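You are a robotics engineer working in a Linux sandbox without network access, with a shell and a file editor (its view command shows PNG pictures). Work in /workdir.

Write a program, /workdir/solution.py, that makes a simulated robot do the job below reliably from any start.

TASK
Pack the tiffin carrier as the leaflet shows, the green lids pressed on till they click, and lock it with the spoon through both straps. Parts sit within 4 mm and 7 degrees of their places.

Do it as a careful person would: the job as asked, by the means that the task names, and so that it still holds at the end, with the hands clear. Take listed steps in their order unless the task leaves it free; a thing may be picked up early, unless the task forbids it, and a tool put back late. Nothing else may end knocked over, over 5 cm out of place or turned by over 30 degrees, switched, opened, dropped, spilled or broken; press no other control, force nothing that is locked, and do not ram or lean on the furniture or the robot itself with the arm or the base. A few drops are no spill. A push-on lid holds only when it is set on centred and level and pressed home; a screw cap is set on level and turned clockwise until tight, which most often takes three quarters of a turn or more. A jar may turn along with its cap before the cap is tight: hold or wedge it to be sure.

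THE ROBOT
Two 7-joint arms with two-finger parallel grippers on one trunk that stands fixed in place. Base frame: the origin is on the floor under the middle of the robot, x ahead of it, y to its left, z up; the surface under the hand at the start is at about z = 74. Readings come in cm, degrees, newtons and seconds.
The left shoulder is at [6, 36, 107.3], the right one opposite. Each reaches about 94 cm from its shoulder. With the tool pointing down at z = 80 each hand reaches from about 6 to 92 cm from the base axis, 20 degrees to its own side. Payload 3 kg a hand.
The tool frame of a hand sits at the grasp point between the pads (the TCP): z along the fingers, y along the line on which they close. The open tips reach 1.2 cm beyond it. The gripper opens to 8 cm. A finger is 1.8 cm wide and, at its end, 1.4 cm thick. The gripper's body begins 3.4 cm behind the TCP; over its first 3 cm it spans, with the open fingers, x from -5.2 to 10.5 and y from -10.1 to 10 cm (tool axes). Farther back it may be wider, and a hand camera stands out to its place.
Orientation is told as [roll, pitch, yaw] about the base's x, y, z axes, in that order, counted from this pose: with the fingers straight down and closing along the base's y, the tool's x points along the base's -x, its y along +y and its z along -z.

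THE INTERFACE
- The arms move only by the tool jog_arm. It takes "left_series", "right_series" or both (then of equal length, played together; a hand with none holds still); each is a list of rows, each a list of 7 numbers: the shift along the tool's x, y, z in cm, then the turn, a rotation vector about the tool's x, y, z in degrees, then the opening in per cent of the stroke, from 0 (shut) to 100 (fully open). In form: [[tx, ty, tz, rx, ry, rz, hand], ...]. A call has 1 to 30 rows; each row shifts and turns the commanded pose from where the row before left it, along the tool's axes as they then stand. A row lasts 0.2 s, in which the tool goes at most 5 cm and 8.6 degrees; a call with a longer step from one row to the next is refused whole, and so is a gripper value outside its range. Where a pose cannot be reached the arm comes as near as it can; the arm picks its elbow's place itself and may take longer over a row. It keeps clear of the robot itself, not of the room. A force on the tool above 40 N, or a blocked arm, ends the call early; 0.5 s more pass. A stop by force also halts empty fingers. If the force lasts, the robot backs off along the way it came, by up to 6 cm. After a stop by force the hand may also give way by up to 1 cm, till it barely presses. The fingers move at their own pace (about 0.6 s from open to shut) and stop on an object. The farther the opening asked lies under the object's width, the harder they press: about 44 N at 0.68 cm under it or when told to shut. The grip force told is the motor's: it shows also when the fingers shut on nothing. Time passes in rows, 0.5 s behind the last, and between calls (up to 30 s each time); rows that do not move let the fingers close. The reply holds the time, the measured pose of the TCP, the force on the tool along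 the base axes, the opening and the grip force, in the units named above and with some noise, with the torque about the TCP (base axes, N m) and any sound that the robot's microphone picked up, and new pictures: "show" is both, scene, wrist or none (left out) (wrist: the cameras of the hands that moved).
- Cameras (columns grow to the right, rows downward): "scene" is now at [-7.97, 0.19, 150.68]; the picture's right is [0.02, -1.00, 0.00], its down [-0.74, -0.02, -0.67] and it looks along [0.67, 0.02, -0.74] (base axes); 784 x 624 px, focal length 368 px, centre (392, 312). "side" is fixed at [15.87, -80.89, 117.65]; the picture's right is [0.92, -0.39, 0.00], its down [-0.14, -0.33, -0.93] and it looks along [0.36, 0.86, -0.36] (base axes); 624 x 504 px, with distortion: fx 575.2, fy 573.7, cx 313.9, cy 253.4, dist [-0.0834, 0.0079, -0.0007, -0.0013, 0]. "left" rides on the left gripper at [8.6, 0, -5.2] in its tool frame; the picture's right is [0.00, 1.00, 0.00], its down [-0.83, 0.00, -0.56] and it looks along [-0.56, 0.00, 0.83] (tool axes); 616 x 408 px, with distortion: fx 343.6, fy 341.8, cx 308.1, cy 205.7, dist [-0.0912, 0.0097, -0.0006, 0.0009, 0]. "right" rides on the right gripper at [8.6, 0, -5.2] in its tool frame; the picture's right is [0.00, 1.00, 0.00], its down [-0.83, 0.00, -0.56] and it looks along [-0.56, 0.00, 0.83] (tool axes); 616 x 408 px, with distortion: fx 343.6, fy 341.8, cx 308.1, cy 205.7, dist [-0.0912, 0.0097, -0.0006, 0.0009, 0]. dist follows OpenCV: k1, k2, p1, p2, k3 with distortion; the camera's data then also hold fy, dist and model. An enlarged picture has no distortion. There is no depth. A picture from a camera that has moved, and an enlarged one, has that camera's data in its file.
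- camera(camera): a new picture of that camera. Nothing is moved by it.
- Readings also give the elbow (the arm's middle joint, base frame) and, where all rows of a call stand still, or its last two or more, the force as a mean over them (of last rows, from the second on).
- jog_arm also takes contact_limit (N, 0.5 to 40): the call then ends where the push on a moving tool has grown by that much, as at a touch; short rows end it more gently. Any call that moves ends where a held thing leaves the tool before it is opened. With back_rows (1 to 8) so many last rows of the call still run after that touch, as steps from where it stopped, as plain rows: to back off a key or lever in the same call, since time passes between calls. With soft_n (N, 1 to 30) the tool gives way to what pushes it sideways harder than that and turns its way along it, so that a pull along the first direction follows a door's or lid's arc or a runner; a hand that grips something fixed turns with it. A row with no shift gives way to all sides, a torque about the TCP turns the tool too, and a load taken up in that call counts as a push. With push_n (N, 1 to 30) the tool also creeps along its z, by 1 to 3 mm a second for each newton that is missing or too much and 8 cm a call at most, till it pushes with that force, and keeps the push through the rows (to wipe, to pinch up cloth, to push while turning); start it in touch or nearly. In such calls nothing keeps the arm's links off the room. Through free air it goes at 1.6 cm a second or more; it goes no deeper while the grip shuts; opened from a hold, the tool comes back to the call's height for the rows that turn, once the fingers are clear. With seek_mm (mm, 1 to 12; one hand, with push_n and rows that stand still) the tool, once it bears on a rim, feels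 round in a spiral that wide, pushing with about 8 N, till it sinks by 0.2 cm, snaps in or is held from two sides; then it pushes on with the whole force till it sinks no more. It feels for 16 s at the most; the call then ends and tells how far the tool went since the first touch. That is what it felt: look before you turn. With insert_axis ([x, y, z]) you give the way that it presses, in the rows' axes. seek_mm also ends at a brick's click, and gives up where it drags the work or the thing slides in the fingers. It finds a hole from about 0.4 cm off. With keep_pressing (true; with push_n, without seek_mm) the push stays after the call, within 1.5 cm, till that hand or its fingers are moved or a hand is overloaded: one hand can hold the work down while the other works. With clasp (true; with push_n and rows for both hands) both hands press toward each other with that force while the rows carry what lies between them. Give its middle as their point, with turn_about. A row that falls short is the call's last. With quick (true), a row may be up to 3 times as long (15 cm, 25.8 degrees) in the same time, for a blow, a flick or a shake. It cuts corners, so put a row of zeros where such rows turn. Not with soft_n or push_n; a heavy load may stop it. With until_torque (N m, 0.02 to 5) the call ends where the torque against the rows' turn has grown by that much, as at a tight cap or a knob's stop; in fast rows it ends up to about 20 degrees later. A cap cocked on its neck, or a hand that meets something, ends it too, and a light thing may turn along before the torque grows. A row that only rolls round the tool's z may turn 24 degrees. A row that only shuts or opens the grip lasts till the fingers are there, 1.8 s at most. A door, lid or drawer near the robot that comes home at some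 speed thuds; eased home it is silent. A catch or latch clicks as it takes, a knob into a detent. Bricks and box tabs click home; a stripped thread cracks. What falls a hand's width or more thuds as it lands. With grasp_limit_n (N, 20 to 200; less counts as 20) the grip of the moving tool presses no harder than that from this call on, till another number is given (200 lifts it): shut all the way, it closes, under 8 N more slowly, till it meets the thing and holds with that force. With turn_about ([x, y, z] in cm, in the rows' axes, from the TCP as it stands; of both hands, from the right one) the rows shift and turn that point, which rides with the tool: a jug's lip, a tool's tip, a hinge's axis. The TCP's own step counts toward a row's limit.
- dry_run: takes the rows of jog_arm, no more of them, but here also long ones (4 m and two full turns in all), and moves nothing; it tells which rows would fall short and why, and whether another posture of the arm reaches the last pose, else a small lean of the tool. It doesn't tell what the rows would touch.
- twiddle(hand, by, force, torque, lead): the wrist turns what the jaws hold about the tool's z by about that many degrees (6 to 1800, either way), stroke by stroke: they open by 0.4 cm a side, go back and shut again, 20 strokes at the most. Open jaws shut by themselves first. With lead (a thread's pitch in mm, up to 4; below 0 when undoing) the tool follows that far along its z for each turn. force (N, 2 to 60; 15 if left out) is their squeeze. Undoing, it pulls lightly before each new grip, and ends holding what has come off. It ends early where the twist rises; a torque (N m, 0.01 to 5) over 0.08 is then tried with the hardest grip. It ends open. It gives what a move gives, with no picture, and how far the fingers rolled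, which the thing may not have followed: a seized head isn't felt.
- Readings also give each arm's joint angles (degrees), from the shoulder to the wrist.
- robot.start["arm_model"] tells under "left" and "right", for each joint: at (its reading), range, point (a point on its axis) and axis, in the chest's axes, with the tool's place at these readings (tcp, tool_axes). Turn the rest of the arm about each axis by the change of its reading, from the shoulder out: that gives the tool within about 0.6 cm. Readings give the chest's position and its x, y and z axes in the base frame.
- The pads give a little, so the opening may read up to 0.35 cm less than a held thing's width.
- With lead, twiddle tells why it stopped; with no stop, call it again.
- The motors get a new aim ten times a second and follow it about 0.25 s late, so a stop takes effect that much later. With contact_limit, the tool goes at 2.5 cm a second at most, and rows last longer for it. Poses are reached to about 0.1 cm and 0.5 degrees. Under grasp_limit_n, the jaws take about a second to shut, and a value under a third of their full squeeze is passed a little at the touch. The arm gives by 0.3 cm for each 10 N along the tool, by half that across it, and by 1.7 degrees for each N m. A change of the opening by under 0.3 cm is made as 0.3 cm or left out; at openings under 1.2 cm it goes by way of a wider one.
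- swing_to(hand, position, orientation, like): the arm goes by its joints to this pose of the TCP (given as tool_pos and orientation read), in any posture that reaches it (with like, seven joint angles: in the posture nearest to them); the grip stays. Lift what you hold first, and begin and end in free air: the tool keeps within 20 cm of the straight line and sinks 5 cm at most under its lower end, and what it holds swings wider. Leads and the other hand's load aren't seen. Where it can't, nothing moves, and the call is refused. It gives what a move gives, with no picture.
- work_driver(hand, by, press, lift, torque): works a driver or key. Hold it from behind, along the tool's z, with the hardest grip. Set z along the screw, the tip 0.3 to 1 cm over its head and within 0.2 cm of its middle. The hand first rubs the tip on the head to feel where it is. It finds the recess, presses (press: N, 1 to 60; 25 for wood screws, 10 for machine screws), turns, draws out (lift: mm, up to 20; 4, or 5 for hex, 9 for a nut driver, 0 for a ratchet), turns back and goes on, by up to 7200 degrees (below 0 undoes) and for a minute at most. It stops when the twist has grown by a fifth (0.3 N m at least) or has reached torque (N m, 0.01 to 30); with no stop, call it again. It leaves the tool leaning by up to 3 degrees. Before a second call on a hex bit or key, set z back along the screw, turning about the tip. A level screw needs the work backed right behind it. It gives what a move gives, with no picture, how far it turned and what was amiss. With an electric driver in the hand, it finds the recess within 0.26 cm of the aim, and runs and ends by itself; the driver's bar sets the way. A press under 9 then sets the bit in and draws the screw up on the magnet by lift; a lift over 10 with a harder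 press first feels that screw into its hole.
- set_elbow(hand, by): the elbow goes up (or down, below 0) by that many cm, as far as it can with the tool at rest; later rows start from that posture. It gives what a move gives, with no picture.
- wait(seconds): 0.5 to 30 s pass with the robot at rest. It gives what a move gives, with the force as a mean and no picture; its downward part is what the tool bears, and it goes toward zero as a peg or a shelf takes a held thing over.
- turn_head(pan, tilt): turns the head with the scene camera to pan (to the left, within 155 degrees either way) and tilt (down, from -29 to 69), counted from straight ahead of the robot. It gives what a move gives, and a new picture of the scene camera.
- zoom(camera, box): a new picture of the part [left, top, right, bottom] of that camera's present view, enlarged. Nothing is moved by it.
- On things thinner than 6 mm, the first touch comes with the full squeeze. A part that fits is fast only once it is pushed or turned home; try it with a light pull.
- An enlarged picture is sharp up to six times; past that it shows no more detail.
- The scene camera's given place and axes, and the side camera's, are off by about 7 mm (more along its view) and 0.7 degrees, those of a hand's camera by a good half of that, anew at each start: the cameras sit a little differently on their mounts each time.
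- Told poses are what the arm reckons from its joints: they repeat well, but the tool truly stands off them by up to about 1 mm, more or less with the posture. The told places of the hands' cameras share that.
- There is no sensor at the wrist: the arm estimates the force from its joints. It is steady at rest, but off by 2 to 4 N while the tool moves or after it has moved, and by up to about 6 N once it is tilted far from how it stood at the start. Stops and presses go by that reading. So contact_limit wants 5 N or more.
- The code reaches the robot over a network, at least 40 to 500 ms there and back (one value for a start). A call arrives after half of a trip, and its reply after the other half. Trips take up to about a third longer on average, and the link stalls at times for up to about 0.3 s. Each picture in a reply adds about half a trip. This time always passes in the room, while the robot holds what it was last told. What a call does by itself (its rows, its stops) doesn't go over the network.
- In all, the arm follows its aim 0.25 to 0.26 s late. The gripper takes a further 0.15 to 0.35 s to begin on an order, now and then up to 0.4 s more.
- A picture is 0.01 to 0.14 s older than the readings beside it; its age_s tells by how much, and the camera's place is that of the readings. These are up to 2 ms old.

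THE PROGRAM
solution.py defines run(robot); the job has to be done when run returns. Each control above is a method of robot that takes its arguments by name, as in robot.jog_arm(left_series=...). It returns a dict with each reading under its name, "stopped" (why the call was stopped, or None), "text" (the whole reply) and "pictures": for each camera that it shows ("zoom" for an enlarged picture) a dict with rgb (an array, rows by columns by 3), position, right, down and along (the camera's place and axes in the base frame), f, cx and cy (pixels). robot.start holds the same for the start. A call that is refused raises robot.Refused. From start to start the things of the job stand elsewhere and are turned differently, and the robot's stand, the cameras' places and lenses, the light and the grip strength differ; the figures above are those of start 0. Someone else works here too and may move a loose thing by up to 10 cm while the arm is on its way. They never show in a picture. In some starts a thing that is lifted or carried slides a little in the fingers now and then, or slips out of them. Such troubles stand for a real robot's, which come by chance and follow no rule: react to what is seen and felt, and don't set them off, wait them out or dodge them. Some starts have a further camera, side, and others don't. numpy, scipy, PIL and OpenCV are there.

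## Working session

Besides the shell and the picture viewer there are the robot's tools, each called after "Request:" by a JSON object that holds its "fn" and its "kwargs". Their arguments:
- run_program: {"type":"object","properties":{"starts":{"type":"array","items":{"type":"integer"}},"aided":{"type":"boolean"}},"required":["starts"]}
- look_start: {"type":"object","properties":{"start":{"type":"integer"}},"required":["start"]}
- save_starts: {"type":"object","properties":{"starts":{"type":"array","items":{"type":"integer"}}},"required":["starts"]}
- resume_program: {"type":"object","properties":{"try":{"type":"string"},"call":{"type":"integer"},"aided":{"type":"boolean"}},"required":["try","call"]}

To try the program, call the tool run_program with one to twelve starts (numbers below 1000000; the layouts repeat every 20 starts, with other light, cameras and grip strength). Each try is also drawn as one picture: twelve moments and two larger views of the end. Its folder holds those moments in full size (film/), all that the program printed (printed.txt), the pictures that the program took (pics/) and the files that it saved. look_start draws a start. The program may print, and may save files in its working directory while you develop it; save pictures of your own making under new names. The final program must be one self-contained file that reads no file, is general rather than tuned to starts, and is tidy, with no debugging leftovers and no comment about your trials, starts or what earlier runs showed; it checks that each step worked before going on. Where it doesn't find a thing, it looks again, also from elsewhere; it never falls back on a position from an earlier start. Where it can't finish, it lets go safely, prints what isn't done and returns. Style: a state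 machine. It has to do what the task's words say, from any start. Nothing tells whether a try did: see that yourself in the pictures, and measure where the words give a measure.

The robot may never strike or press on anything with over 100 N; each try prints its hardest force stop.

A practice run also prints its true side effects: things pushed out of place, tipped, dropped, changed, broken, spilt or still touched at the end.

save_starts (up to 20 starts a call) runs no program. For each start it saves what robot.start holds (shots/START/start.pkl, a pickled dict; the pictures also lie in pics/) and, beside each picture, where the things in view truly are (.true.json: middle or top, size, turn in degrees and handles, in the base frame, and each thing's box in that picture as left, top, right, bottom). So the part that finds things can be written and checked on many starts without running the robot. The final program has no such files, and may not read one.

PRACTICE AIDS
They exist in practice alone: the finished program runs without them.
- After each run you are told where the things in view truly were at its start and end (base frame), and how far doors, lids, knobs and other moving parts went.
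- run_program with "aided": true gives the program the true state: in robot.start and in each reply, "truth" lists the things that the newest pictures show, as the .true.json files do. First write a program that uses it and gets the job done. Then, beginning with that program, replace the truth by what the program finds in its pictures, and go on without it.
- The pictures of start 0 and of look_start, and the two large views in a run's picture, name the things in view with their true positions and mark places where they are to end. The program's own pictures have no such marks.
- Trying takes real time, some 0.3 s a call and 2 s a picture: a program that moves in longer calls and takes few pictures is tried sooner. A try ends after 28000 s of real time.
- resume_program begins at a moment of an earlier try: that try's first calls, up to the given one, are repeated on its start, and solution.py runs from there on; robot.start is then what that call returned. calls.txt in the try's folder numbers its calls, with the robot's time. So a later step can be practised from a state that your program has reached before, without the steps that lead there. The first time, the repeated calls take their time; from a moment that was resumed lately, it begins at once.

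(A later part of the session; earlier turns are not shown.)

```bash
cd /workdir; sed -n 1,330p src/p6_job.py
```

```text
# ---------------------------------------------------------------- the state machine

# How often a state may run for one step.
VISITS = 20
# How far a thing is likely to be off, along and about its own axes.
ANY_WAY = (0.3, 0.3, 0.3, 4.0, 4.0, 2.0)
UP_OR_DOWN = (0.003, 0.1, 0.5, 0.3, 4.0, 0.01)
LEVEL = (0.003, 0.1, 0.5, 0.3, 0.3, 0.01)
UPRIGHT = (0.3, 0.3, 0.3, 0.1, 0.1, 0.01)
AS_GRIPPED = (0.15, 0.2, 0.2, 0.5, 2.0, 1.0)
PUSHED = (0.5, 0.05, 0.05, 0.1, 2.0, 0.3)
# How a part may have slid and swung in the jaws.
SLIPS = [(0, 0), (0.25, 0), (-0.25, 0), (0, 7), (0, -7)]
# A part that has sunk farther than this in the jaws is taken anew.
SAG = 0.6
# The offsets of the aim, one for each go at lowering a part.
FEELERS = [(0, 0), (0, 0), (0.15, 0), (-0.15, 0), (0, 0.25), (0, -0.25), (0.3, 0), (-0.3, 0)]


class Job:
    """Each state is a method that does its piece of the work and returns the next state."""

    def __init__(self, robot):
        self.link = Link(robot)
        self.arms = [Arm(self.link, side) for side in ("left", "right")]
        self.world = World()
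        self.head_mount, self.calibrated = np.eye(4), False
        self.todo = list(STEPS)
        self.visits, self.sought = collections.Counter(), set()
        self.plan = self.in_hand = self.origin = self.last_seen = None
        self.head_view = self.side_mount = self.lid = None
        self.clicks = 0

    def run(self):
        state = self.survey
        while state is not None:
            self.visits[state] += 1
            if self.visits[state] > VISITS:
                state = self.give_up
            try:
                state = state()
            except Slipped:
                state = self.recover
            except Stuck:
                state = self.release
            except (Blocked, self.link.robot.Refused):
                state = self.back_off

    # ---- what the states share

    @property
    def step(self):
        return self.todo[0]

    @property
    def handling(self):
        return HANDLING[self.step.name]

    @property
    def arm(self):
        return self.plan.arm

    @property
    def held(self):
        return Thing(self.step.name, self.arm.pose @ self.in_hand)

    def other(self, arm):
        return self.arms[arm is self.arms[0]]

    def hand_for(self, pose):
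        """The hand's pose that gives the held part a pose in the carrier's frame.

        After jams on the way down it feels around that pose."""
        go = 0 if self.step.name == "spoon" else self.visits[self.unjam]
        feeler = shift(*FEELERS[go % len(FEELERS)])
        return self.world.carrier.pose @ feeler @ pose @ inverse(self.in_hand)

    def overview(self):
        """Finds the fixtures with the head's camera, and returns its enlarged views around them."""
        world = self.world
        for arm in self.arms:
            arm.park()
        self.head_view = whole = View(self.link.picture("scene"), self.head_mount)
        for name in FIXTURES:
            if not world.named(name):
                world.find([whole], name)
        ends = [tray.pose[:3, 3] for tray in world.named(*TRAYS)]
        if len(ends) < 2:
            ends = [(WORK_MIDDLE[0], arm.points[0, 1], TABLE) for arm in self.arms]
        return [View(self.link.picture("scene", middle, 0.34), self.head_mount)
                for middle in whole.project(np.linspace(*ends, 3))[0]]

    def look_down(self, arm, target, distance, aside, slope):
        """The hand camera's view of a point from over everything, or None if out of reach."""
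        heading = arm.azimuth(shift(*target)) + arm.sign * aside
        obstacles = self.world.obstacles()
        for extra in (0, 3, 6, 9):
            hand = look_pose(target, distance + extra, heading, slope)
            if (hand[2, 3] > TABLE + 23 and clearance(hand, arm.width, obstacles) > 2.5
                    and arm.strain(hand, obstacles) < 2.0):
                self.other(arm).park()
                arm.travel(hand)
                return arm.look()
        return None

    def measure_held(self, view):
        """Corrects the held part's pose in the hand, and tells whether it still sits well there."""
        held, carrier, handling = self.held, self.world.carrier, self.handling
        if view.share(held, [carrier]) < 0.6 * Camera(view.told, view.mount).share(held, ()):
            return True
        slips = [shift(x) @ turn(y=tilt) for x, tilt in SLIPS[:None if handling.guided else 1]]
        starts = [shift(z=-sag) @ held.pose @ slip for slip in slips for sag in (0, 0.4, 0.8, -0.3)]
        freedom = ANY_WAY if handling.guided else LEVEL if handling.soft else UP_OR_DOWN
        likeness, pose = fit_free([view], held, [carrier], starts, freedom)
        if (likeness < (GLIMPSED if handling.soft else FOUND)
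                or tilt_of(inverse(held.pose) @ pose) > (15 if handling.guided else 8)):
            if handling.soft and not self.arm.holds:
                raise Slipped
            return handling.soft
        if not handling.guided:
            pose[:3, :3] = held.pose[:3, :3]
        self.in_hand = inverse(self.arm.pose) @ pose
        return (self.plan.hold @ self.in_hand)[2, 3] > -SAG

    def has_room(self):
        """Whether the hand can take the part to its place the way that it now holds it."""
        goal, obstacles = self.hand_for(self.plan.release), self.world.obstacles()
        return (clearance(goal, self.handling.loose, obstacles) > -0.3
                and self.arm.strain(goal, obstacles) < np.inf)

    def take_bearings(self):
        """Measures the held part and the carrier in one view; tells whether the part can go in."""
        world, carrier, view = self.world, self.world.carrier, self.arm.look()
        spoon, before = self.step.name == "spoon", carrier.pose
        if not spoon and not self.measure_held(view):
            return False
        view.hiders = [*view.hiders, self.held]
        if not world.locate(view, carrier):
            world.forget(carrier)
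            return False
        if spoon and gap(before, carrier.pose) < 0.6:
            # This view runs along the spoon's way, and tells little of how long that is.
            carrier.pose = abreast(carrier.pose, before)
        return self.has_room()

    # ---- finding things

    def survey(self):
        """Takes stock of the table with the head's camera."""
        self.world.things = []
        views = self.overview()
        for name in filter(self.lacking, KINDS):
            self.world.find(views, name, self.lacking(name))
        return self.choose if self.calibrated else self.calibrate

    def lacking(self, name):
        """How many things of a kind are still needed, and not known to be anywhere."""
        needed = sum(step.name == name for step in self.todo) + (name == "carrier")
        return max(0, needed - len(self.world.named(name)))

    def missing(self):
        """The kind of thing to look for, if any; later parts are looked for only once."""
        later = (step.name for step in self.todo if step.name not in self.sought)
        return next(filter(self.lacking, ("carrier", self.step.name, *later)), None)

    def calibrate(self):
        """Finds out how the cameras sit, from views all round the parts on each side."""
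        world, offsets, seen = self.world, [], []
        loose = world.named(*HANDLING)
        middle = np.mean([thing.pose[1, 3] for thing in world.named("carrier") or loose] or [0.0])
        for arm in self.arms:
            group = [thing for thing in loose if arm.sign * (thing.pose[1, 3] - middle) > 0
                     and world.floor(thing.pose) > TABLE]
            if len(group) < 2:
                return self.survey
            target = np.mean([thing.pose[:3, 3] for thing in group], axis=0) + (0, 0, 2)
            views = [self.look_down(arm, target, 30, aside, slope)
                     for aside, slope in ((90, 75), (10, 60), (-80, 75), (-170, 70))]
            views = [view for view in views if view]
            offsets.append(sweep(views[0], Thing("group", np.eye(4), Stack(group)), (), 5.0))
            for thing in group:
                thing.pose = offsets[-1] @ thing.pose
            group = [thing for thing in group
                     if refine(views[0], thing, world.others(thing), 1.8).likeness > FOUND]
            fit(list(itertools.product(views, group)), {thing: standing(thing) for thing in group},
                world.others(), [(arm.mount, [0.4] * 6)], (12, 8, 4, 2))
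            seen += group
        view = self.head_view
        self.head_mount[:] = inverse(view.told) @ np.mean(offsets, axis=0) @ view.pose
        fit([(view, thing) for thing in seen], {}, (), [(self.head_mount, [0.7] * 6)], (8, 4, 2))
        self.calibrated = True
        return self.survey

    def search(self):
        """Looks for what is missing: where it was, with the head, and all over the table."""
        name = self.missing()
        self.sought.add(name)
        if any(self.sightings(name)) or name != self.missing():
            return self.choose
        may_be_inside = self.visits[self.lift] and self.visits[self.search] < 3
        return self.inspect if may_be_inside else self.give_up

    def sightings(self, name):
        """Looks for a thing in one way after another, and yields whether it was found."""
        def from_above(place, count):
            arm = self.arms[int(place[1] < 0)]
            views = (self.look_down(arm, (*place, TABLE), 36, aside, 75) for aside in (0, -90, 90))
            return list(itertools.islice(filter(None, views), count))

        world, may_have_fallen = self.world, name == self.step.name and self.last_seen is not None
        places = [(x, y) for y in (-50, -25, 0, 25, 50) for x in (45, 70)]
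        if may_have_fallen:
            views = from_above(self.last_seen[:2, 3], 2)
            yield world.find_fallen(views, name) or world.find(views, name)
        yield world.find(self.overview(), name)
        for place in places:
            views = from_above(place, 1 + may_have_fallen)
            yield world.find_fallen(views, name) or world.find(views, name)

    # ---- taking a part

    def choose(self):
        """Picks the part, the arm and the hold for the next step."""
        if not self.todo:
            return self.finish
        if self.missing():
            return self.search
        plan = (best_plan(self.arms, self.world, self.step)
                or rescue_plan(self.arms, self.world, self.step))
        if plan is None:
            return self.survey
        self.plan = plan
        self.other(self.arm).park()
        if self.world.in_carrier(plan.thing):
            self.arm.opening = self.handling.loose
            self.arm.travel(raised(self.grasp_pose(), CRUISE))
            return self.grasp
        return self.approach

    def approach(self):
        """Looks at the part and its neighbours from high up, and at the part from close by."""
        arm, world, thing = self.arm, self.world, self.plan.thing
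        arm.opening = self.handling.wide
        near = [other for other in world.others(thing) if other.name != "leaflet"
                and gap(other.pose, thing.pose) < (24 if other is world.carrier else 15)]
        wanted = [thing, *(other for other in near if other is world.carrier)]
        arm.travel(world.vantage(arm, raised(self.grasp_pose(), CRUISE), wanted))
        view, moved = arm.look(), False
        for other in (thing, *near):
            if view.share(other, world.others(other)) > 0.5 and not world.locate(view, other):
                moved |= world.follow(view, other)
        if moved:
            return self.choose
        arm.travel(shift(z=8) @ self.grasp_pose())
        if world.locate(arm.look(), thing):
            return self.grasp
        self.last_seen = thing.pose
        world.forget(thing)
        return self.choose

    def grasp_pose(self):
        """The planned hold on the part where it is now, with the finger tips off the floor."""
        hand = self.plan.thing.pose @ self.plan.twist @ self.plan.hold
        tips = apply(hand, box((-0.9, 0.9), (-3.5, 3.5), (1.2,)))[:, 2].min()
        return shift(z=max(0.0, self.world.floor(hand) + 0.12 - tips)) @ hand

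    def grasp(self):
        """Feels its way down around the part, and checks that the jaws shut on it."""
        arm, thing, hand = self.arm, self.plan.thing, self.grasp_pose()
        inside = self.world.in_carrier(thing)
        above = raised(hand, CRUISE - 4) if inside else shift(*3.0 * thing.pose[:3, 2]) @ hand
        if arm.settle(above) and arm.feel(hand) < 0.4:
            (arm.pinch if self.handling.soft else arm.grip)(self.handling.tight)
            if arm.holds and abs(arm.width - self.handling.width) < 0.35:
                arm.load = arm.width
                self.in_hand = inverse(arm.pose) @ thing.pose @ self.plan.twist
                self.in_hand[1, 3] = inverse(self.plan.hold)[1, 3]
                self.origin = self.origin if inside else thing.pose @ self.plan.twist
                self.world.forget(thing)
                return self.lift
            arm.grip(self.handling.loose if inside else self.handling.wide)
        self.world.misses.append(hand)
        arm.move(raised(arm.pose, CRUISE), step=1.5)
        self.last_seen = thing.pose
        self.world.forget(thing)
        return self.inspect if inside else self.choose

    def lift(self):
        """Takes the part up, or out the way it went in."""
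        arm, held, place = self.arm, self.held, self.world.carrier.pose @ self.plan.place
        if not self.world.in_carrier(held):
            arm.move(shift(z=4.0) @ arm.pose, step=0.8)
        elif held.name == "spoon" and gap(held.pose, place) < 1.0 and is_threaded(held.pose, place):
            return self.slide
        else:
            self.withdraw()
        self.clicks = self.link.clicks
        return self.carry if self.plan.direct else self.set_aside

    def set_aside(self):
        """Puts the part back, or down where both arms reach it, to be taken anew."""
        arm, world, pose = self.arm, self.world, self.origin
        if not (self.plan.direct and world.lies_flat(pose)
                and arm.strain(pose @ inverse(self.in_hand), world.obstacles()) < np.inf):
            pose = resting_place(self.arms, arm, world, self.step.name, self.in_hand)
        if pose is None:
            return self.give_up
        self.put_down(pose)
        return self.choose

    def put_down(self, pose):
        arm, hand = self.arm, pose @ inverse(self.in_hand)
        self.other(arm).park()
        arm.travel(shift(z=6.0) @ hand)
        arm.feel(hand)
        arm.grip(self.handling.wide)
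        self.world.things.append(Thing(self.step.name, pose))
        arm.move(raised(arm.pose, CRUISE), step=2.0)

    # ---- putting it in

    def carry(self):
        """Brings the part over the carrier, and looks whether that still stands where it did."""
        arm, world = self.arm, self.world
        over = raised(self.hand_for(entry(self.step.name, self.plan.release)), CRUISE)
        arm.travel(world.vantage(arm, over, [world.carrier], [Thing(self.step.name, self.in_hand)]))
        return self.align if self.take_bearings() else self.set_aside
```

```bash
cd /workdir; sed -n 331,602p src/p6_job.py; cat dev/wrap.py dev/inject.py
```

```text
    def align(self):
        """Lines the part up with its way in, till a look leaves nothing to correct."""
        way_in = entry(self.step.name, self.plan.release)
        if self.arm.pose[2, 3] > CRUISE - 1:
            self.arm.travel(self.hand_for(way_in))
        if self.step.name == "spoon":
            return self.aim_spoon
        for _ in range(3):
            self.arm.settle(self.hand_for(way_in))
            if not self.take_bearings():
                return self.set_aside
            if self.arm.miss(self.hand_for(way_in)) < 0.3:
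                break
        return self.lower if self.arm.settle(self.hand_for(way_in)) else self.set_aside

    def lower(self):
        """Takes the part down, and feels whether it gets to its place."""
        arm, handling, release = self.arm, self.handling, self.plan.release
        halt = raised(release, STRAP_TOP - 0.7) if handling.guided else shift(z=2.0) @ release
        if arm.feel(self.hand_for(halt)) > 0.3:
            return self.unjam
        if not handling.guided and self.carrier_moved():
            return self.unjam
        missing = arm.feel(self.hand_for(release))
        return self.release if missing + min(handling.drop, 0.0) < 0.4 else self.unjam

    def carrier_moved(self):
        """Whether a look from inside the carrier, too close to measure it, shows a shift."""
        carrier = self.world.carrier
        before = carrier.pose
        self.world.locate(self.arm.look(hiders=[self.held]), carrier)
        seen, carrier.pose = carrier.pose, before
        return gap(seen, before) > 0.6

    def aim_spoon(self):
        """Measures the spoon against the carrier from above and from aside, and corrects its aim.

        The other hand takes both views. If it cannot get above, the holder's own view has to do."""
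        arm, helper, world = self.arm, self.other(self.arm), self.world
        way_in, carrier = entry("spoon", self.plan.place), world.carrier
        way = [self.hand_for(way_in), self.hand_for(self.plan.place)]
        there = arm.settle(way[0])
        above = lookout(helper, arm, world, self.held, way[:1], FROM_ABOVE)
        aside = lookout(helper, arm, world, self.held, way, FROM_ASIDE)
        if not there or aside is None:
            return self.set_aside
        tip = apply(self.held.pose, SPOON_TIP)
        views = [arm.look() if above is None else self.helper_view(tip, above),
                 self.helper_view(tip, aside)]
        world.locate(views[0], carrier, [self.held])
        for view in views:
            view.mount = self.side_mount = view.mount.copy()
        matches = fit([(view, carrier) for view in views], {carrier: standing(carrier)},
                      [self.held], [(view.mount, [0.2] * 6) for view in views], (12, 6, 3))
        # The shaft's upper edge can pass for its lower one, so every tilt is tried.
        tilts = sorted(range(-30, 31), key=abs)
        starts = [arm.pose @ turn(y=tilt) @ self.in_hand for tilt in tilts]
        likeness, pose = fit_free(views, self.held, [carrier], starts, AS_GRIPPED, 1.0)
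        if min(likeness, *(match.quality for match in matches)) < FOUND:
            helper.park()
            return self.carry if self.visits[self.aim_spoon] % 2 else self.set_aside
        self.in_hand = inverse(arm.pose) @ pose
        if arm.miss(self.hand_for(way_in)) > 0.3 and self.visits[self.aim_spoon] % 4:
            return self.aim_spoon if self.has_room() else self.set_aside
        arm.settle(self.hand_for(way_in))
        return self.thread

    def helper_view(self, target, pose=None):
        """The other hand's view around a point, from a pose or from where it is."""
        arm, helper = self.arm, self.other(self.arm)
        if pose is not None and helper.miss(pose) > 3.0:
            helper.travel(pose)
        return helper.look(target, [Thing("palm", arm.pose, PALM), *fingers(arm.pose, arm.width)])

    def thread(self):
        """Slides the spoon through the straps, and watches at each that it pushes nothing along."""
        arm, carrier, place = self.arm, self.world.carrier, self.plan.place
        home = self.step.seat + SPOON_TIP[0]
        for tip in (-STRAP + 0.8, STRAP + 0.8):
            if arm.feel(self.hand_for(place @ shift(x=tip - home))) > 0.3:
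                return self.unjam
            hole = (0, 0, np.mean(HOLE))
            view = self.helper_view(apply(carrier.pose, hole))
            view.mount, guess = self.side_mount, carrier.at(carrier.pose.copy())
            fit([(view, guess)], {guess: PUSHED}, [self.held], (), (20, 8, 3))
            if abs(apply(inverse(carrier.pose) @ guess.pose, hole)[0]) > 0.35:
                return self.unjam
        return self.release if arm.feel(self.hand_for(place)) < 0.25 else self.unjam

    def slide(self):
        """Moves a spoon that is already through both straps along to its place."""
        goal = abreast(self.held.pose, self.world.carrier.pose @ self.plan.place)
        self.arm.feel(goal @ inverse(self.in_hand))
        return self.release

    def unjam(self):
        """Takes a part that did not get to its place back out, for another go."""
        print(f"The {self.step.name} did not go home.")
        self.withdraw()
        if self.visits[self.unjam] % 4:
            return self.align
        self.world.misses.append(self.hand_for(self.plan.release))
        return self.set_aside

    def withdraw(self):
        """If the held part is on its way into the carrier, takes it back out along that way.

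        The spoon can bind in the straps, so it goes bit by bit, with an eye on the carrier."""
        arm, carrier, name = self.arm, self.world.carrier, self.step.name
        start, end = (apply(carrier.pose, pose[:3, 3])
                      for pose in (entry(name, self.plan.release), self.plan.release))
        out, here = unit(start - end), self.held.pose[:3, 3]
        way = (start - here) @ out
        if way < 0.3 or np.linalg.norm(start - here - way * out) > 7.0:
            return
        count = int(np.ceil(way / 3.5)) if name == "spoon" else 1
        for _ in range(count):
            arm.move(shift(*way / count * out) @ arm.pose, step=0.6)
            if name == "spoon":
                before = carrier.pose
                self.world.locate(arm.look(), carrier, [self.held])
                if (carrier.pose - before)[:3, 3] @ out > 1.5:
                    raise Stuck
                carrier.pose = before

    def release(self):
        """Opens the jaws a little, and draws the hand straight up."""
        arm, self.last_seen = self.arm, self.held.pose
        arm.grip(self.handling.loose)
        self.other(arm).park()
        arm.move(shift(z=3.0) @ arm.pose, step=0.5)
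        arm.move(raised(arm.pose, CRUISE), step=2.0)
        return self.inspect

    def inspect(self):
        """Looks whether the part sits in a seat that was free; if it does, the step is done."""
        world, carrier, name = self.world, self.world.carrier, self.step.name
        views = self.two_views()
        part, place = self.find_inside(views)
        if part is None:
            return self.choose
        lid, clicked = name == "green lid", self.link.clicks > self.clicks
        seated = (gap(place, part.pose) < 0.4 and tilt_of(part.pose) < 7.0
                  and abs(part.pose[2, 3] - place[2, 3]) < (0.9 if lid else 0.45))
        if name == "spoon":
            seated = seated and gap(place, part.pose) < 0.3 and is_threaded(part.pose, place)
        if lid and not clicked and seated and self.visits[self.press] < 2 * self.visits[self.lift]:
            self.lid = part.at(upright((*part.pose[:2, 3], place[2, 3])))
            return self.press
        if not (clicked if lid else seated):
            world.things.append(part)
            return self.choose
        part.pose = place
        fit([(view, part) for view in views], {part: standing(part, 0.3, 1.0)}, [carrier],
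            reaches=(6, 3))
        world.pack(part.at(inverse(carrier.pose) @ part.pose))
        self.todo.pop(0)
        for record in (self.visits, world.misses, *(arm.barred for arm in self.arms)):
            record.clear()
        return self.choose

    def find_inside(self, views):
        """The part and its seat, if the views show it at a free one; the planned seat comes first.

        After a slip the part may be anywhere, so it has to show more clearly."""
        carrier, name = self.world.carrier, self.step.name
        parts = carrier.shape.parts
        places = sorted((carrier.pose @ poses[0] for poses in free_seats(parts, self.step)),
                        key=lambda place: gap(place, carrier.pose @ self.plan.place))
        for view in views if name in AMID_STEEL else ():
            top = [part for part in parts if part.name == self.step.base][-1]
            view.make_grey(apply(carrier.pose @ top.pose, BARE_STEEL))
        least = RECOGNISED if self.visits[self.recover] > self.visits[self.search] else FOUND
        for place in places:
            part = Thing(name, place, AMID_STEEL.get(name))
            out = (entry(name, place) - place)[:3, 3] / 5 if name == "spoon" else np.eye(3)[2]
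            starts = [sweep(views[0], part.at(shift(*short * out) @ place), [carrier], radius)
                      for short, radius in ((0, 1.5), (1, 3.0), (2, 3.0))]
            starts += [place @ OVER_STRAP] * (name == "spoon")
            likeness, part.pose = fit_free(views, part, [carrier], [place, *starts],
                                           UPRIGHT if self.handling.soft else ANY_WAY)
            if (likeness > least + DOUBT.get(name, 0) / 2
                    and not is_packed(parts, name, inverse(carrier.pose) @ part.pose)):
                return part, min(places, key=lambda place: gap(place, part.pose))
        return None, None

    def two_views(self):
        """Views of the part's place from two points apart, with the carrier measured in them."""
        arm, world, carrier = self.arm, self.world, self.world.carrier
        arm.opening = 8.0
        self.other(arm).park()
        views, hands = [], []
        for _ in range(2):
            part = Thing(self.step.name, carrier.pose @ self.plan.place)
            over = raised(part.pose @ self.plan.hold, CRUISE)
            hands.append(world.vantage(arm, over, [part, carrier], away_from=hands))
            arm.travel(hands[-1])
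            views.append(arm.look())
            world.locate(views[-1], carrier, [part])
        fit([(view, carrier) for view in views], {carrier: standing(carrier)}, [part], (), (4, 2))
        return views

    def press(self):
        """Presses the lid with the shut fingers, harder each time, and listens for its click."""
        choice = press_pose([self.arm, self.other(self.arm)], self.world, self.lid)
        if choice is None:
            return self.give_up
        arm, hand = choice
        self.other(arm).park()
        arm.opening = 0.0
        arm.travel(raised(hand, TABLE + STRAP_TOP + 3))
        arm.settle(raised(hand, TABLE + STRAP_TOP + 3))
        arm.feel(shift(z=1.0) @ hand)
        for limit in (8, 18, 30):
            if self.link.clicks == self.clicks:
                arm.move(shift(z=-0.04 * limit) @ hand, step=0.15, contact_limit=limit)
        arm.move(shift(z=2.0) @ hand, step=0.5)
        arm.move(raised(hand, CRUISE), step=2.0)
        return self.inspect

    # ---- troubles and ends

    def recover(self):
        """When the grip has gone slack, looks whether the part is gone, and where it must be."""
        arm, self.last_seen = self.arm, self.held.pose
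        if abs(arm.width - self.handling.width) < min(0.25, self.handling.width / 2):
            arm.load = arm.width
            self.withdraw()
            if fit_free([arm.look()], self.held, [self.world.carrier], [self.held.pose],
                        UP_OR_DOWN)[0] > FOUND:
                return self.carry
        print(f"The {self.step.name} slipped out of the hand.")
        arm.grip(self.handling.loose)
        arm.move(raised(arm.pose, max(arm.pose[2, 3], CRUISE)), step=1.5)
        return self.inspect if gap(self.last_seen, self.world.carrier.pose) < 14.0 else self.choose

    def back_off(self):
        """After a blocked or refused move, lifts the hands and goes on from what can be seen."""
        print("A move was held up.")
        for arm in self.arms:
            if arm.load:
                self.withdraw()
            if arm.pose[2, 3] < CRUISE:
                arm.move(raised(arm.pose, CRUISE), step=1.0)
        return self.carry if any(arm.load for arm in self.arms) else self.survey

    def finish(self):
        """Clears the hands."""
        for arm in self.arms:
            arm.park()
        print("The carrier is packed and locked.")

    def give_up(self):
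        """Puts down what is held, clears the hands and tells what is left."""
        def put_back():
            self.withdraw()
            self.put_down(self.origin)

        def let_go():
            self.arm.grip(self.handling.loose)

        holding = self.plan and self.arm.load
        for action in (*((put_back, let_go) if holding else ()), *(arm.park for arm in self.arms)):
            try:
                action()
            except (Slipped, Stuck, Blocked, self.link.robot.Refused):
                print("A move was held up.")
        print("Not done:", ", ".join(step.name for step in self.todo) or "nothing")


def run(robot):
    Job(robot).run()


# ======== dev wrapper ========
import pickle, time, traceback, os, sys
cv2.setNumThreads(1)
_N={'tin tray':'tin tray','lunch tray':'lunch tray','tiffin leaflet':'leaflet','tiffin carrier frame':'carrier','rice tin':'rice tin','small inner plate':'inner plate','empty tiffin tin':'empty tin','tiffin lid':'tiffin lid','tiffin handle':'handle','long locking spoon':'spoon','chutney pot':'chutney pot','small white idli':'idli','green pot lid':'green lid'}
_log=open('log.txt','w',buffering=1); _J={}; _calls=[0,0]; _dump=open('fits.pkl','wb')
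def L(*a): print(*a,file=_log)
def r2(x,n=2): return str(np.round(np.asarray(x,float),n).tolist()).replace(' ','')
def _truth(thing):
    best=None
    for t in _J['job'].link.state.get('truth') or []:
        if _N.get(t['name'])==thing.name:
            c=apply(thing.pose,(7.55,0,0) if thing.name=='spoon' else (0,0,0))
            d=np.r_[c[:2]-t['centre'][:2],thing.pose[2,3]-t['foot_top_z'][0]]
            if best is None or np.linalg.norm(d)<np.linalg.norm(best[0]): best=d,t
    if best is None: return ''
    p=thing.shape.period
    return 'err%s'%r2(best[0])+(' yaw%.1f'%(wrap(2*(yaw_of(thing.pose)-best[1]['yaw']))/2) if p else '')+(' TILT%s'%best[1]['tilt'] if best[1]['tilt'] else '')
def _pack(t): return (t.name,t.pose.copy(),[_pack(p) for p in t.shape.parts] if isinstance(t.shape,Stack) else None)
_call=Link.call
def call(self,control,**a):
    try: r=_call(self,control,**a)
    except Exception as e: L('     REFUSED',control,str(e)[:200]); raise
    _calls[0]+=1
    for p in r.get('pictures',{}).values(): _calls[1]+=1; p['file']='p%d%s'%(_calls[1],a.get('camera','s')[0].upper() if control=='zoom' else a.get('camera','s')[0])
    extra=[l[-90:] for l in r['text'].split('\n') if l.startswith('heard') or 'out of reach' in l]
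    if r.get('stopped') or extra:
        s='left' if 'left_series' in a else 'right'
        L('     #%d'%_calls[0],control,(r.get('stopped') or '')[:90],extra,'F',r.get(s+'_wrist_force'),r.get(s+'_tool_pos'))
    j=_J.get('job')
    if j and j.plan and j.todo and j.arm.load and r.get('truth'):
        h=j.arm.pose; c=apply(j.held.pose,j.held.shape.middle)
        ts=[t for t in r['truth'] if _N.get(t['name'])==j.step.name]
        if ts:
            t=min(ts,key=lambda t:np.linalg.norm(np.array(t['centre'])-c)); now=np.r_[apply(inverse(h),t['centre']),t['tilt'],wrap(2*(t['yaw']-yaw_of(h@DOWN)))/2]
            ref=_J.get('inhand')
            if ref is not None and (np.abs(now-ref)>(.2,.2,.2,6.5 if j.step.name=='chutney pot' else 2.5,5)).any(): L('     #%d SLIDE'%_calls[0],j.step.name,_J['state'],r2(now-ref,1),'w',j.arm.width,'z %.0f'%h[2,3]); ref=None
            if ref is None: _J['inhand']=now
    else: _J['inhand']=None
    return r
Link.call=call
_vi=View.__init__
def vi(self,picture,mount,hiders=()):
    _vi(self,picture,mount,hiders); self.file=picture.get('file')
View.__init__=vi
def _rec(tag,views,thing,others,start,score):
    pickle.dump(dict(tag=tag,state=_J.get('state'),views=[(v.file,v.mount.copy(),[_pack(h) for h in v.hiders]) for v in views],thing=_pack(thing),others=[_pack(o) for o in others],start=start,score=score,truth=_J['job'].link.state.get('truth')),_dump); _dump.flush()
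_refine=refine; _last={}
def refine(view,thing,others,*a,**k):
    m=_refine(view,thing,others,*a,**k); _last.setdefault('m',[]).append(m); return m
_locate=World.locate
def locate(self,view,thing,hiders=()):
    old=thing.pose.copy(); _last['m']=[]; ok=_locate(self,view,thing,hiders); m=next((m for m in _last['m'] if m.thing.pose is thing.pose),None) or max(_last['m'],key=lambda m:m.likeness)
    d=inverse(old)@m.thing.pose
    L('   loc',view.file,thing.name,'L%.2f q%.2f n%d'%(m.likeness,m.quality,m.count),'d',r2(d[:3,3]),round(yaw_of(d),1),_truth(m.thing),'' if ok else 'NOT FOUND')
    _rec('loc',[view],m.thing,m.others,old,m.likeness); return ok
World.locate=locate
_find=World.find
def find(self,views,name,count=1):
    n=len(self.things); _last['det']=[]; _last['m']=[]; ok=_find(self,views,name,count)
    L('   find',views[0].file,name,*[r2(t.pose[:2,3],1)+' '+_truth(t) for t in self.things[n:]],r2(sorted([s for s,_ in _last['det']] or [m.likeness for m in _last['m']])[::-1][:4])); _last['m']=[]; return ok
World.find=find
_ffa=World.find_fallen
def find_fallen(self,views,name):
    _last['quiet']=[]; ok=_ffa(self,views,name); q=_last.pop('quiet'); t=self.things[-1]
    if len(views)>1: L('   fallen',[v.file for v in views],name,r2(sorted(q)[::-1][:3]),ok and r2(t.pose[:3,3],1)+' tilt %.0f '%tilt_of(t.pose)+_truth(t))
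    _last['m']=[]; return ok
World.find_fallen=find_fallen
_lo=lookout
def lookout(helper,holder,world,spoon,way,slopes):
    h=_lo(helper,holder,world,spoon,way,slopes)
    L('   lookout',h is not None and r2(apply(inverse(spoon.pose),(h@LENS)[:3,3])-SPOON_TIP,0)); return h
_detect=detect
def detect(*a):
    _last['det']=_detect(*a); return _last['det']
_ff=fit_free
def fit_free(views,thing,others,starts,*a):
    s,p=_ff(views,thing,others,starts,*a)
    if 'quiet' in _last: _last['quiet'].append(s); return s,p
    d=inverse(starts[0])@p
    L('   free',[v.file for v in views],thing.name,'L%.2f'%s,'d',r2(d[:3,3]),r2(turn_of(d),1),_truth(thing.at(p)),*(['tip',r2(apply(inverse(others[0].pose)@p,SPOON_TIP)-(0,0,17.38))] if thing.name=='spoon' else []))
    _rec('free',views,thing.at(p.copy()),others,starts[0].copy(),s); return s,p
_feel=Arm.feel
def feel(self,goal,*a):
    m=_feel(self,goal,*a); L('   feel %.2f'%m,'miss %.2f'%self.miss(goal),'F',self.reading('wrist_force')); return m
Arm.feel=feel
_grip=Arm.grip
def grip(self,o):
    _grip(self,o); L('   grip',o,self.width,self.reading('gripper_force'),'F',self.reading('wrist_force'))
Arm.grip=grip
_travel=Arm.travel
def travel(self,goal):
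    _travel(self,goal)
    if self.miss(goal)>.4 or abs(self.reading('joint angles')[2])>55: L('   travel miss %.2f'%self.miss(goal),r2(goal[:3,3],0),r2(self.reading('joint angles'),0))
Arm.travel=travel
_swing=Arm.swing
def swing(self,goal):
    t=self.link.state['time']; ok=_swing(self,goal); a=self.solve(goal)
    if not ok or np.abs(a-self.reading('joint angles')).max()>12: L('   swing',ok,r2(goal[:3,3],0),a is not None and r2(a,0),r2(self.reading('joint angles'),0),'dt %.0f'%(self.link.state['time']-t))
    return ok
Arm.swing=swing
_bp=best_plan; _rp=rescue_plan
def rescue_plan(*a): print('rescue',end='; '); return best_plan(*a,f=_rp)
def best_plan(*a,f=_bp):
    p=f(*a)
    if p: L('   plan',p.arm.side,'cost %.1f'%p.cost,'' if p.direct else 'RESCUE','lean %.0f'%turn_of(p.hold@DOWN)[1],r2(p.thing.pose[:3,3],1),'yaw',round(yaw_of(p.thing.pose@p.twist)),'place',r2(p.place[:3,3]),round(yaw_of(p.place)))
    return p
best_plan.__doc__=None
def _state(name):
    f=getattr(Job,name)
    def g(self):
        _J['job']=self; _J['state']=name
        L('#%d t=%.0f cpu=%.0f'%(_calls[0],self.link.state['time'],time.process_time()),name.upper(),self.todo[0].name if self.todo else '')
        if name in('search','slide','set_aside','give_up') and self.visits[getattr(self,name)]<3: print(name,self.todo[0].name if self.todo else '','#%d'%_calls[0],end='; ')
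        if name=='choose' and not self.visits[self.approach] and (SKIP and len(STEPS)-len(self.todo)>=SKIP): return None
        return f(self)
    setattr(Job,name,g)
SKIP=0
for _n in 'survey calibrate search choose approach grasp lift set_aside carry align lower aim_spoon thread slide unjam release inspect press recover back_off finish give_up'.split():
    if hasattr(Job,_n): _state(_n)
_run=run
def run(robot):
    try: _run(robot)
    except Exception: print(traceback.format_exc()[-900:]); L(traceback.format_exc())
    j=_J['job']; print('t=%.0f cpu=%.0f calls=%d'%(j.link.state['time'],time.process_time(),_calls[0])); _log.close(); _dump.close()

# ======== injected troubles ========
_seed=lambda self:int(abs(self.link.robot.start['left_tool_pos'][0])*100+abs(self.link.robot.start['right_tool_pos'][1])*10000)
_thread=Job.thread
def _th(self):
    k=self.visits[self.thread]; rng=np.random.default_rng(_seed(self)+k)
    if k==1:
        pitch=rng.uniform(2.7,3.3)
        L('   INJECT pitch %.1f'%pitch); print('inject %.1f'%pitch,end='; ')
        p=shift(15.8,0,0.6); self.in_hand=self.in_hand@p@turn(y=pitch)@inverse(p)
        self.arm.settle(self.hand_for(entry('spoon',self.plan.place)))
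    return _thread(self)
Job.thread=_th
_carry=Job.carry
def _ca(self):
    rng=np.random.default_rng(_seed(self)); which=rng.choice(13,3,replace=False); n=13-len(self.todo)
    if n in which and self.visits[self.carry]==1:
        rng=np.random.default_rng(_seed(self)+n); arm=self.arm
        arm.move(raised(arm.pose,rng.uniform(TABLE+10,CRUISE))); d=self.world.carrier.pose[:3,3]-self.held.pose[:3,3]; d[2]=0
        way=max(min(np.linalg.norm(d)-16,12)*rng.uniform(0,1),0.3)
        if arm.pose[2,3]<TABLE+20: way=0.3
        arm.move(shift(*unit(d)*way)@arm.pose); print('drop',self.step.name,'z%.0f'%arm.pose[2,3],end='; '); L('   INJECT drop')
        self.link.call('jog_arm',**{arm.side+'_series':[[0,0,0,0,0,0,float(100*min(8,arm.width+2.5)/8)]]*5})
        self.link.call('jog_arm',**{arm.side+'_series':[[0,0,0,0,0,0,0.0]]*5}); arm.load=0; raise Slipped
    return _carry(self)
Job.carry=_ca
```

```bash
cd /workdir; cat dev/f.sh dev/ed.py; for d in runs/0{2,3,4}*; do if grep -q "slipped" $d/printed.txt 2>/dev/null && ! grep -q "drop " $d/printed.txt; then echo "$(basename $d): $(tr '\n' ' ' < $d/printed.txt | sed 's/ out of the hand//g' | cut -c1-230)"; fi; done; ls runs/042_start158
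```

```text
f () 
{ 
    awk -v a=$2 -v b=$3 '/^#/{n=substr($1,2)+0} n>=a&&n<=b' runs/$1/log.txt | sed 's/ cpu=[0-9]*//; s/stopped in row \([0-9]*\) ([a-z ]*): the force on the tool changed.*\[\] /TOUCH row \1 /' | cut -c1-${4:-150}
}
def sub(f,a,b,n=1):
    s=open(f).read(); assert s.count(a)>=1,(f,a); open(f,'w').write(s.replace(a,b) if n==0 else s.replace(a,b,n))
def between(f,a,b,new):
    s=open(f).read(); i=s.index(a); j=s.index(b,i) if b else len(s); open(f,'w').write(s[:i]+new+s[j:])
P0,P1,P2,P3,P4,P5,P6=['/workdir/src/'+n+'.py' for n in 'p0_base p1_shapes p2_vision p3_arm p4_world p5_plan p6_job'.split()]
W='/workdir/dev/wrap.py'
031_start83: search rice tin #45; The rice tin slipped. search rice tin #70; The carrier is packed and locked. t=1055 cpu=114 calls=594 
032_start101: The handle slipped. The carrier is packed and locked. 
032_start104: The handle slipped. The carrier is packed and locked. 
032_start107: The chutney pot slipped. The carrier is packed and locked. 
032_start108: The empty tin slipped. The spoon did not go home. The spoon did not go home. The spoon did not go home. The spoon slipped. Not done: spoon 
032_start110: The empty tin slipped. The idli slipped. Not done: idli, idli, tiffin lid, handle, spoon 
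033_start108: The inner plate slipped. search inner plate #119; search inner plate #178; give_up inner plate #389; Not done: inner plate, empty tin, chutney pot, chutney pot, green lid, green lid, empty tin, idli, idli, tiffin lid, handle, spoo
033_start110: The inner plate slipped. search inner plate #107; The carrier is packed and locked. t=1206 cpu=100 calls=617 
036_start108: The rice tin slipped. search rice tin #59; search inner plate #118; inject -3.7 0.00; The carrier is packed and locked. t=1272 cpu=128 calls=616 
036_start118: The empty tin slipped. search empty tin #130; The empty tin slipped. search empty tin #371; The spoon slipped. search spoon #583; inject 5.1 0.00; The carrier is packed and locked. t=1325 cpu=139 calls=639 
036_start119: set_aside inner plate #98; The chutney pot slipped. search chutney pot #195; The handle did not go home. inject 5.0 0.00; The carrier is packed and locked. t=1160 cpu=118 calls=638 
037_start108: The tiffin lid slipped. search tiffin lid #472; inject -3.1 0.00; The spoon did not go home. inject 0.0 0.55; The spoon did not go home. The spoon did not go home. The spoon did not go home. set_aside spoon #716; The carrier is pa
040_start145: The empty tin slipped. The empty tin slipped. The carrier is packed and locked. 
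040_start148: The tiffin lid slipped. The handle did not go home. The handle did not go home. The handle did not go home. The carrier is packed and locked. 
040_start150: The inner plate slipped. The carrier is packed and locked. 
040_start154: The chutney pot slipped. The carrier is packed and locked. 
041_start148: The rice tin slipped. search rice tin #59; slide spoon #613; The carrier is packed and locked. t=1080 cpu=103 calls=623 
042_start157: set_aside inner plate #99; set_aside inner plate #120; The green lid slipped. give_up green lid #581; Not done: green lid, green lid, empty tin, idli, idli, tiffin lid, handle, spoon t=1157 cpu=95 calls=582 
042_start158: The handle slipped. search handle #513; rescue; search handle #563; rescue; rescue; rescue; rescue; rescue; rescue; rescue; rescue; give_up handle #933; Not done: handle, spoon t=1689 cpu=429 calls=935 
042_start162: The empty tin slipped. search empty tin #351; The carrier is packed and locked. t=1072 cpu=114 calls=588 
042_start166: The empty tin slipped. search empty tin #125; set_aside empty tin #147; search idli #487; The carrier is packed and locked. t=1238 cpu=109 calls=647 
calls.txt
film
film.png
fits.pkl
log.txt
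pics
printed.txt
solution.py
```

```bash
cd /workdir; for d in runs/0{2,3,4}*; do if grep -q "drop " $d/printed.txt 2>/dev/null; then echo "$(basename $d): $(tr '\n' ' ' < $d/printed.txt | sed 's/ out of the hand//g; s/The [a-z ]* slipped\.//g; s/search [a-z ]*#[0-9]*;//g; s/inject [-0-9. ]*;//g' | tr -s ' ' | cut -c1-200)"; fi; done; cat dev/drop.py | head -60
```

```text
038_start123:  drop rice tin z85; drop idli z92; drop idli z86; The spoon did not go home. The carrier is packed and locked. t=1282 cpu=132 calls=722 
038_start124: set_aside rice tin #59; set_aside rice tin #86; drop green lid z99; set_aside green lid #318; set_aside green lid #359; drop empty tin z91; drop idli z93; The carrier is packed and locked. t=1622 cpu=
038_start125:  drop chutney pot z88; drop empty tin z88; drop idli z97; The carrier is packed and locked. t=1422 cpu=144 calls=747 
038_start126: The rice tin did not go home. set_aside rice tin #78; drop green lid z93; set_aside green lid #362; drop tiffin lid z92; drop handle z89; rescue; set_aside spoon #694; The spoon did not go home. The c
038_start127:  drop inner plate z85; drop idli z86; drop tiffin lid z85; The spoon did not go home. The carrier is packed and locked. t=1315 cpu=136 calls=721 
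038_start128: drop inner plate z90; drop green lid z93; set_aside green lid #315; drop tiffin lid z94; The spoon did not go home. The carrier is packed and locked. t=1364 cpu=130 calls=724 
038_start129: drop chutney pot z100; drop tiffin lid z89; drop spoon z101; The spoon did not go home. give_up spoon #763; Not done: spoon t=1329 cpu=149 calls=764 
038_start130: drop rice tin z84; drop empty tin z102; drop spoon z91; The spoon did not go home. The carrier is packed and locked. t=1248 cpu=139 calls=709 

# ======== drop experiment ========
_rng=np.random.default_rng(int(abs(time.time()*1000))%100000)
_drops=open('drops.pkl','wb')
def _choose(self):
    _J['job']=self; _J['state']='choose'; self.visits.clear()
    if not hasattr(self,'left'): self.left=[s for s in STEPS]; _rng.shuffle(idx:=np.arange(13)); self.left=[STEPS[i] for i in idx]; self.tries=0
    self.tries+=1
    if self.tries>3: self.left.pop(0); self.tries=1
    while self.left:
        self.todo=self.left; name=self.step.name; plans=[]
        fresh=[t for t in self.world.named(name) if not getattr(t,'dropped',0)]
        keep=self.world.things
        if fresh:
            for arm,grasp in itertools.product(self.arms,HANDLING[name].holds):
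                ways=[[fresh[0].pose@tw@grasp] for tw in twists(name)]
                c,i=easiest(arm,ways,HANDLING[name].wide,self.world.obstacles(fresh[0]))
                plans.append(Plan(c+(arm.sign*(fresh[0].pose[1,3]-self.world.carrier.pose[1,3])<0),arm,fresh[0],twists(name)[i],grasp,np.eye(4),np.eye(4)))
            self.plan=min(plans,key=cost_of)
            if self.plan.cost<np.inf:
                self.other(self.arm).park(); return self.approach
        self.left.pop(0)
    _drops.close(); return None
def _carry(self):
    arm=self.arm; name=self.step.name
    arm.move(raised(arm.pose,CRUISE)); d=self.world.carrier.pose[:3,3]-self.held.pose[:3,3]; d[2]=0
    way=min(np.linalg.norm(d)-13,25)*_rng.uniform(0.1,1); way=max(way,0.5); d=unit(d)
    arm.move(shift(*d*max(way-6,0))@arm.pose); arm.load=0
    v=arm.pose[:3,:3].T@d*min(way,6)/3
    g=100*min(8,arm.width+2.5)/8
    self.link.call('jog_arm',**{arm.side+'_series':[[*map(float,v),0,0,0,float(g)]]*4+[[0,0,0,0,0,0,float(g)]]*4})
    arm.opening=8.0; self.last_seen=self.held.pose
    _after(self); return self.choose
def _after(self):
    name=self.step.name; place=raised(self.last_seen,TABLE)[:3,3]; arm=self.arms[int(place[1]<0)]; views=[]; T={}
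    for aside in (0,-90,90):
        v=self.look_down(arm,place,36,aside,75)
        if v: views.append(v); T=self.link.state.get('truth')
    ts=[t for t in T or [] if _N.get(t['name'])==name]
    t=min(ts,key=lambda t:np.linalg.norm(np.array(t['centre'][:2])-place[:2]),default=None)
    L('DROP',name,r2(place,0),t and (t['centre'],t['tilt'],t['foot_top_z']))
    pickle.dump(dict(name=name,place=place,views=[(v.file,v.mount.copy(),[_pack(h) for h in v.hiders]) for v in views],things=[_pack(o) for o in self.world.things],truth=T,mine=t),_drops); _drops.flush()
    n=len(self.world.things)
    if views and self.world.find(views[:1],name): self.world.things[n].dropped=1
    self.left.pop(0); self.tries=0
def _recover(self):
    self.arm.grip(8.0); self.last_seen=self.held.pose; self.arm.move(raised(self.arm.pose,CRUISE)); _after(self); return self.choose
Job.choose=_choose; Job.carry=_carry; Job.recover=_recover
```

View /workdir/start0/pics/000_scene.png

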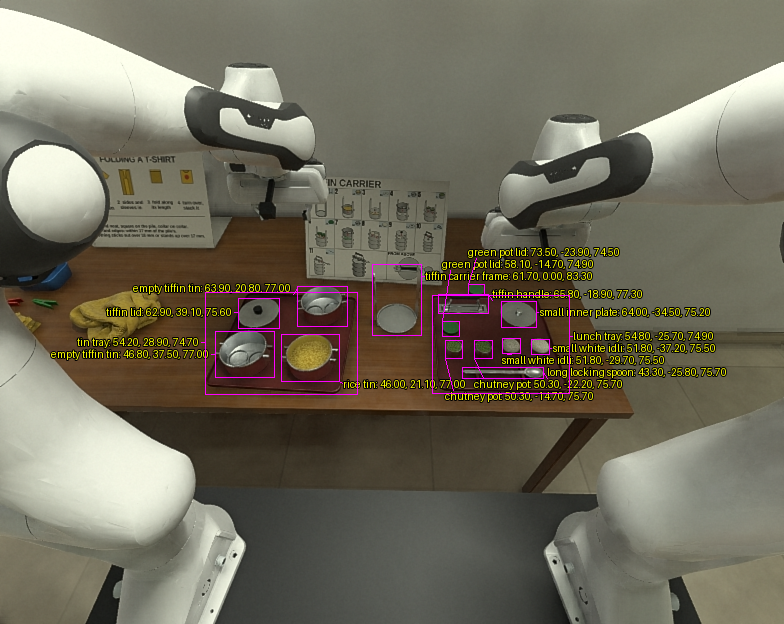

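```bash
cd /workdir; grep -h "^DROP" runs/*/log.txt | sort | awk '{$1=""; print}' | cut -c1-120; grep -l "^DROP" runs/*/log.txt | tr '\n' ' '
```

```text
 chutney pot [41.0,-34.0,74.0] ([40.7, -34.2, 75.7], 0, [74.4, 77.0])
 chutney pot [43.0,-21.0,74.0] ([41.0, -23.7, 75.7], 0, [74.4, 77.0])
 chutney pot [44.0,-33.0,74.0] ([40.3, -34.6, 75.7], 0, [74.4, 77.0])
 chutney pot [47.0,-21.0,74.0] ([47.4, -24.2, 75.7], 0, [74.4, 77.0])
 chutney pot [50.0,-24.0,74.0] ([50.3, -24.2, 75.7], 0, [74.4, 77.0])
 chutney pot [51.0,-14.0,74.0] ([49.9, -14.5, 75.7], 0, [74.4, 77.0])
 chutney pot [51.0,-21.0,74.0] ([50.8, -21.7, 75.7], 0, [74.4, 77.0])
 chutney pot [52.0,-23.0,74.0] ([50.3, -24.7, 75.7], 0, [74.4, 77.0])
 chutney pot [55.0,-12.0,74.0] ([53.4, -17.5, 76.4], 90, [74.0, 78.7])
 chutney pot [56.0,-16.0,74.0] ([53.4, -17.5, 76.4], 90, [73.6, 79.1])
 empty tin [42.0,17.0,74.0] ([40.2, 22.6, 77.0], 0, [74.4, 79.6])
 empty tin [42.0,7.0,74.0] ([41.0, 13.7, 79.0], 29, [72.6, 85.4])
 empty tin [48.0,18.0,74.0] ([47.0, 21.9, 77.0], 0, [74.4, 79.6])
 empty tin [49.0,32.0,74.0] ([47.2, 36.1, 77.0], 0, [74.4, 79.6])
 empty tin [53.0,2.0,74.0] ([53.1, 6.0, 77.5], 6, [74.2, 80.8])
 empty tin [57.0,9.0,74.0] ([55.2, 13.3, 82.2], 0, [79.6, 84.8])
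 empty tin [58.0,3.0,74.0] ([59.8, 6.5, 77.0], 0, [74.4, 79.6])
 empty tin [63.0,11.0,74.0] ([63.4, 16.4, 77.5], 7, [74.1, 81.0])
 green lid [48.0,-33.0,74.0] ([48.3, -33.5, 74.9], 0, [74.4, 75.5])
 green lid [49.0,-29.0,74.0] ([48.5, -30.9, 74.9], 0, [74.4, 75.5])
 green lid [57.0,-24.0,74.0] ([57.8, -23.6, 74.9], 0, [74.4, 75.5])
 green lid [58.0,-23.0,74.0] ([57.8, -23.6, 74.9], 0, [74.4, 75.5])
 green lid [60.0,-18.0,74.0] ([62.0, -20.4, 74.9], 0, [74.4, 75.5])
 handle [56.0,-23.0,74.0] ([56.7, -28.5, 77.3], 0, [74.4, 80.2])
 handle [56.0,-36.0,74.0] ([61.5, -39.3, 76.2], 118, [72.6, 79.8])
 handle [62.0,-22.0,74.0] ([64.2, -26.5, 77.8], 5, [74.4, 81.3])
 handle [64.0,-12.0,74.0] ([65.0, -15.5, 77.9], 5, [74.4, 81.4])
 handle [65.0,-20.0,74.0] ([65.5, -22.3, 77.8], 4, [74.4, 81.2])
 idli [43.0,-44.0,74.0] ([42.4, -45.6, 75.5], 0, [74.4, 76.6])
 idli [43.0,-49.0,74.0] ([42.0, -56.1, 75.5], 0, [74.4, 76.6])
 idli [45.0,-32.0,74.0] ([42.9, -36.9, 75.5], 0, [74.4, 76.6])
 idli [47.0,-34.0,74.0] ([45.9, -38.9, 75.5], 0, [74.4, 76.6])
 idli [53.0,-35.0,74.0] ([56.2, -36.3, 75.5], 0, [74.4, 76.6])
 idli [54.0,-33.0,74.0] ([53.2, -36.1, 75.5], 0, [74.4, 76.6])
 idli [54.0,-34.0,74.0] ([54.2, -37.1, 75.5], 0, [74.4, 76.6])
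 idli [56.0,-23.0,74.0] ([54.3, -27.7, 75.5], 0, [74.4, 76.6])
 idli [58.0,-11.0,74.0] ([56.4, -16.2, 75.5], 0, [74.4, 76.6])
 idli [76.0,-29.0,74.0] ([78.2, -33.0, 75.1], 0, [74.0, 76.2])
 inner plate [52.0,-37.0,74.0] ([52.8, -41.1, 76.0], 10, [74.0, 78.0])
 inner plate [54.0,-26.0,74.0] ([48.8, -32.1, 76.1], 11, [74.0, 78.1])
 inner plate [62.0,-35.0,74.0] ([63.1, -40.7, 75.2], 0, [74.4, 76.0])
 inner plate [63.0,-19.0,74.0] ([58.5, -17.5, 76.5], 161, [74.1, 78.9])
 inner plate [63.0,-22.0,74.0] ([63.4, -25.6, 75.5], 3, [74.4, 76.5])
 rice tin [42.0,-6.0,74.0] ([39.7, -1.5, 77.5], 6, [74.2, 80.9])
 rice tin [42.0,5.0,74.0] ([39.8, 7.6, 77.0], 0, [74.4, 79.6])
 rice tin [49.0,0.0,74.0] ([48.2, 4.4, 77.6], 7, [74.1, 81.1])
 rice tin [52.0,13.0,74.0] ([49.9, 16.8, 77.6], 7, [74.2, 80.9])
 spoon [36.0,-40.0,74.0] ([34.4, -33.9, 75.9], 2, [75.1, 76.7])
 spoon [49.0,-27.0,74.0] ([47.7, -22.7, 75.2], 3, [74.3, 76.1])
 spoon [53.0,-21.0,74.0] ([50.1, -18.1, 75.2], 3, [74.3, 76.0])
 spoon [56.0,-11.0,74.0] ([54.3, -6.8, 75.3], 172, [73.8, 76.9])
 tiffin lid [52.0,1.0,74.0] ([52.0, 5.5, 80.8], 0, [79.6, 82.1])
 tiffin lid [54.0,12.0,74.0] ([54.2, 20.7, 77.8], 29, [73.7, 81.9])
 tiffin lid [60.0,14.0,74.0] ([61.6, 20.1, 75.6], 0, [74.4, 76.9])
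 tiffin lid [63.0,23.0,74.0] ([62.9, 30.3, 75.6], 0, [74.4, 76.9])
 tiffin lid [63.0,35.0,74.0] ([62.5, 37.1, 75.6], 0, [74.4, 76.9])
runs/034_start0/log.txt runs/034_start12/log.txt runs/034_start3/log.txt runs/034_start6/log.txt runs/034_start9/log.txt 
```

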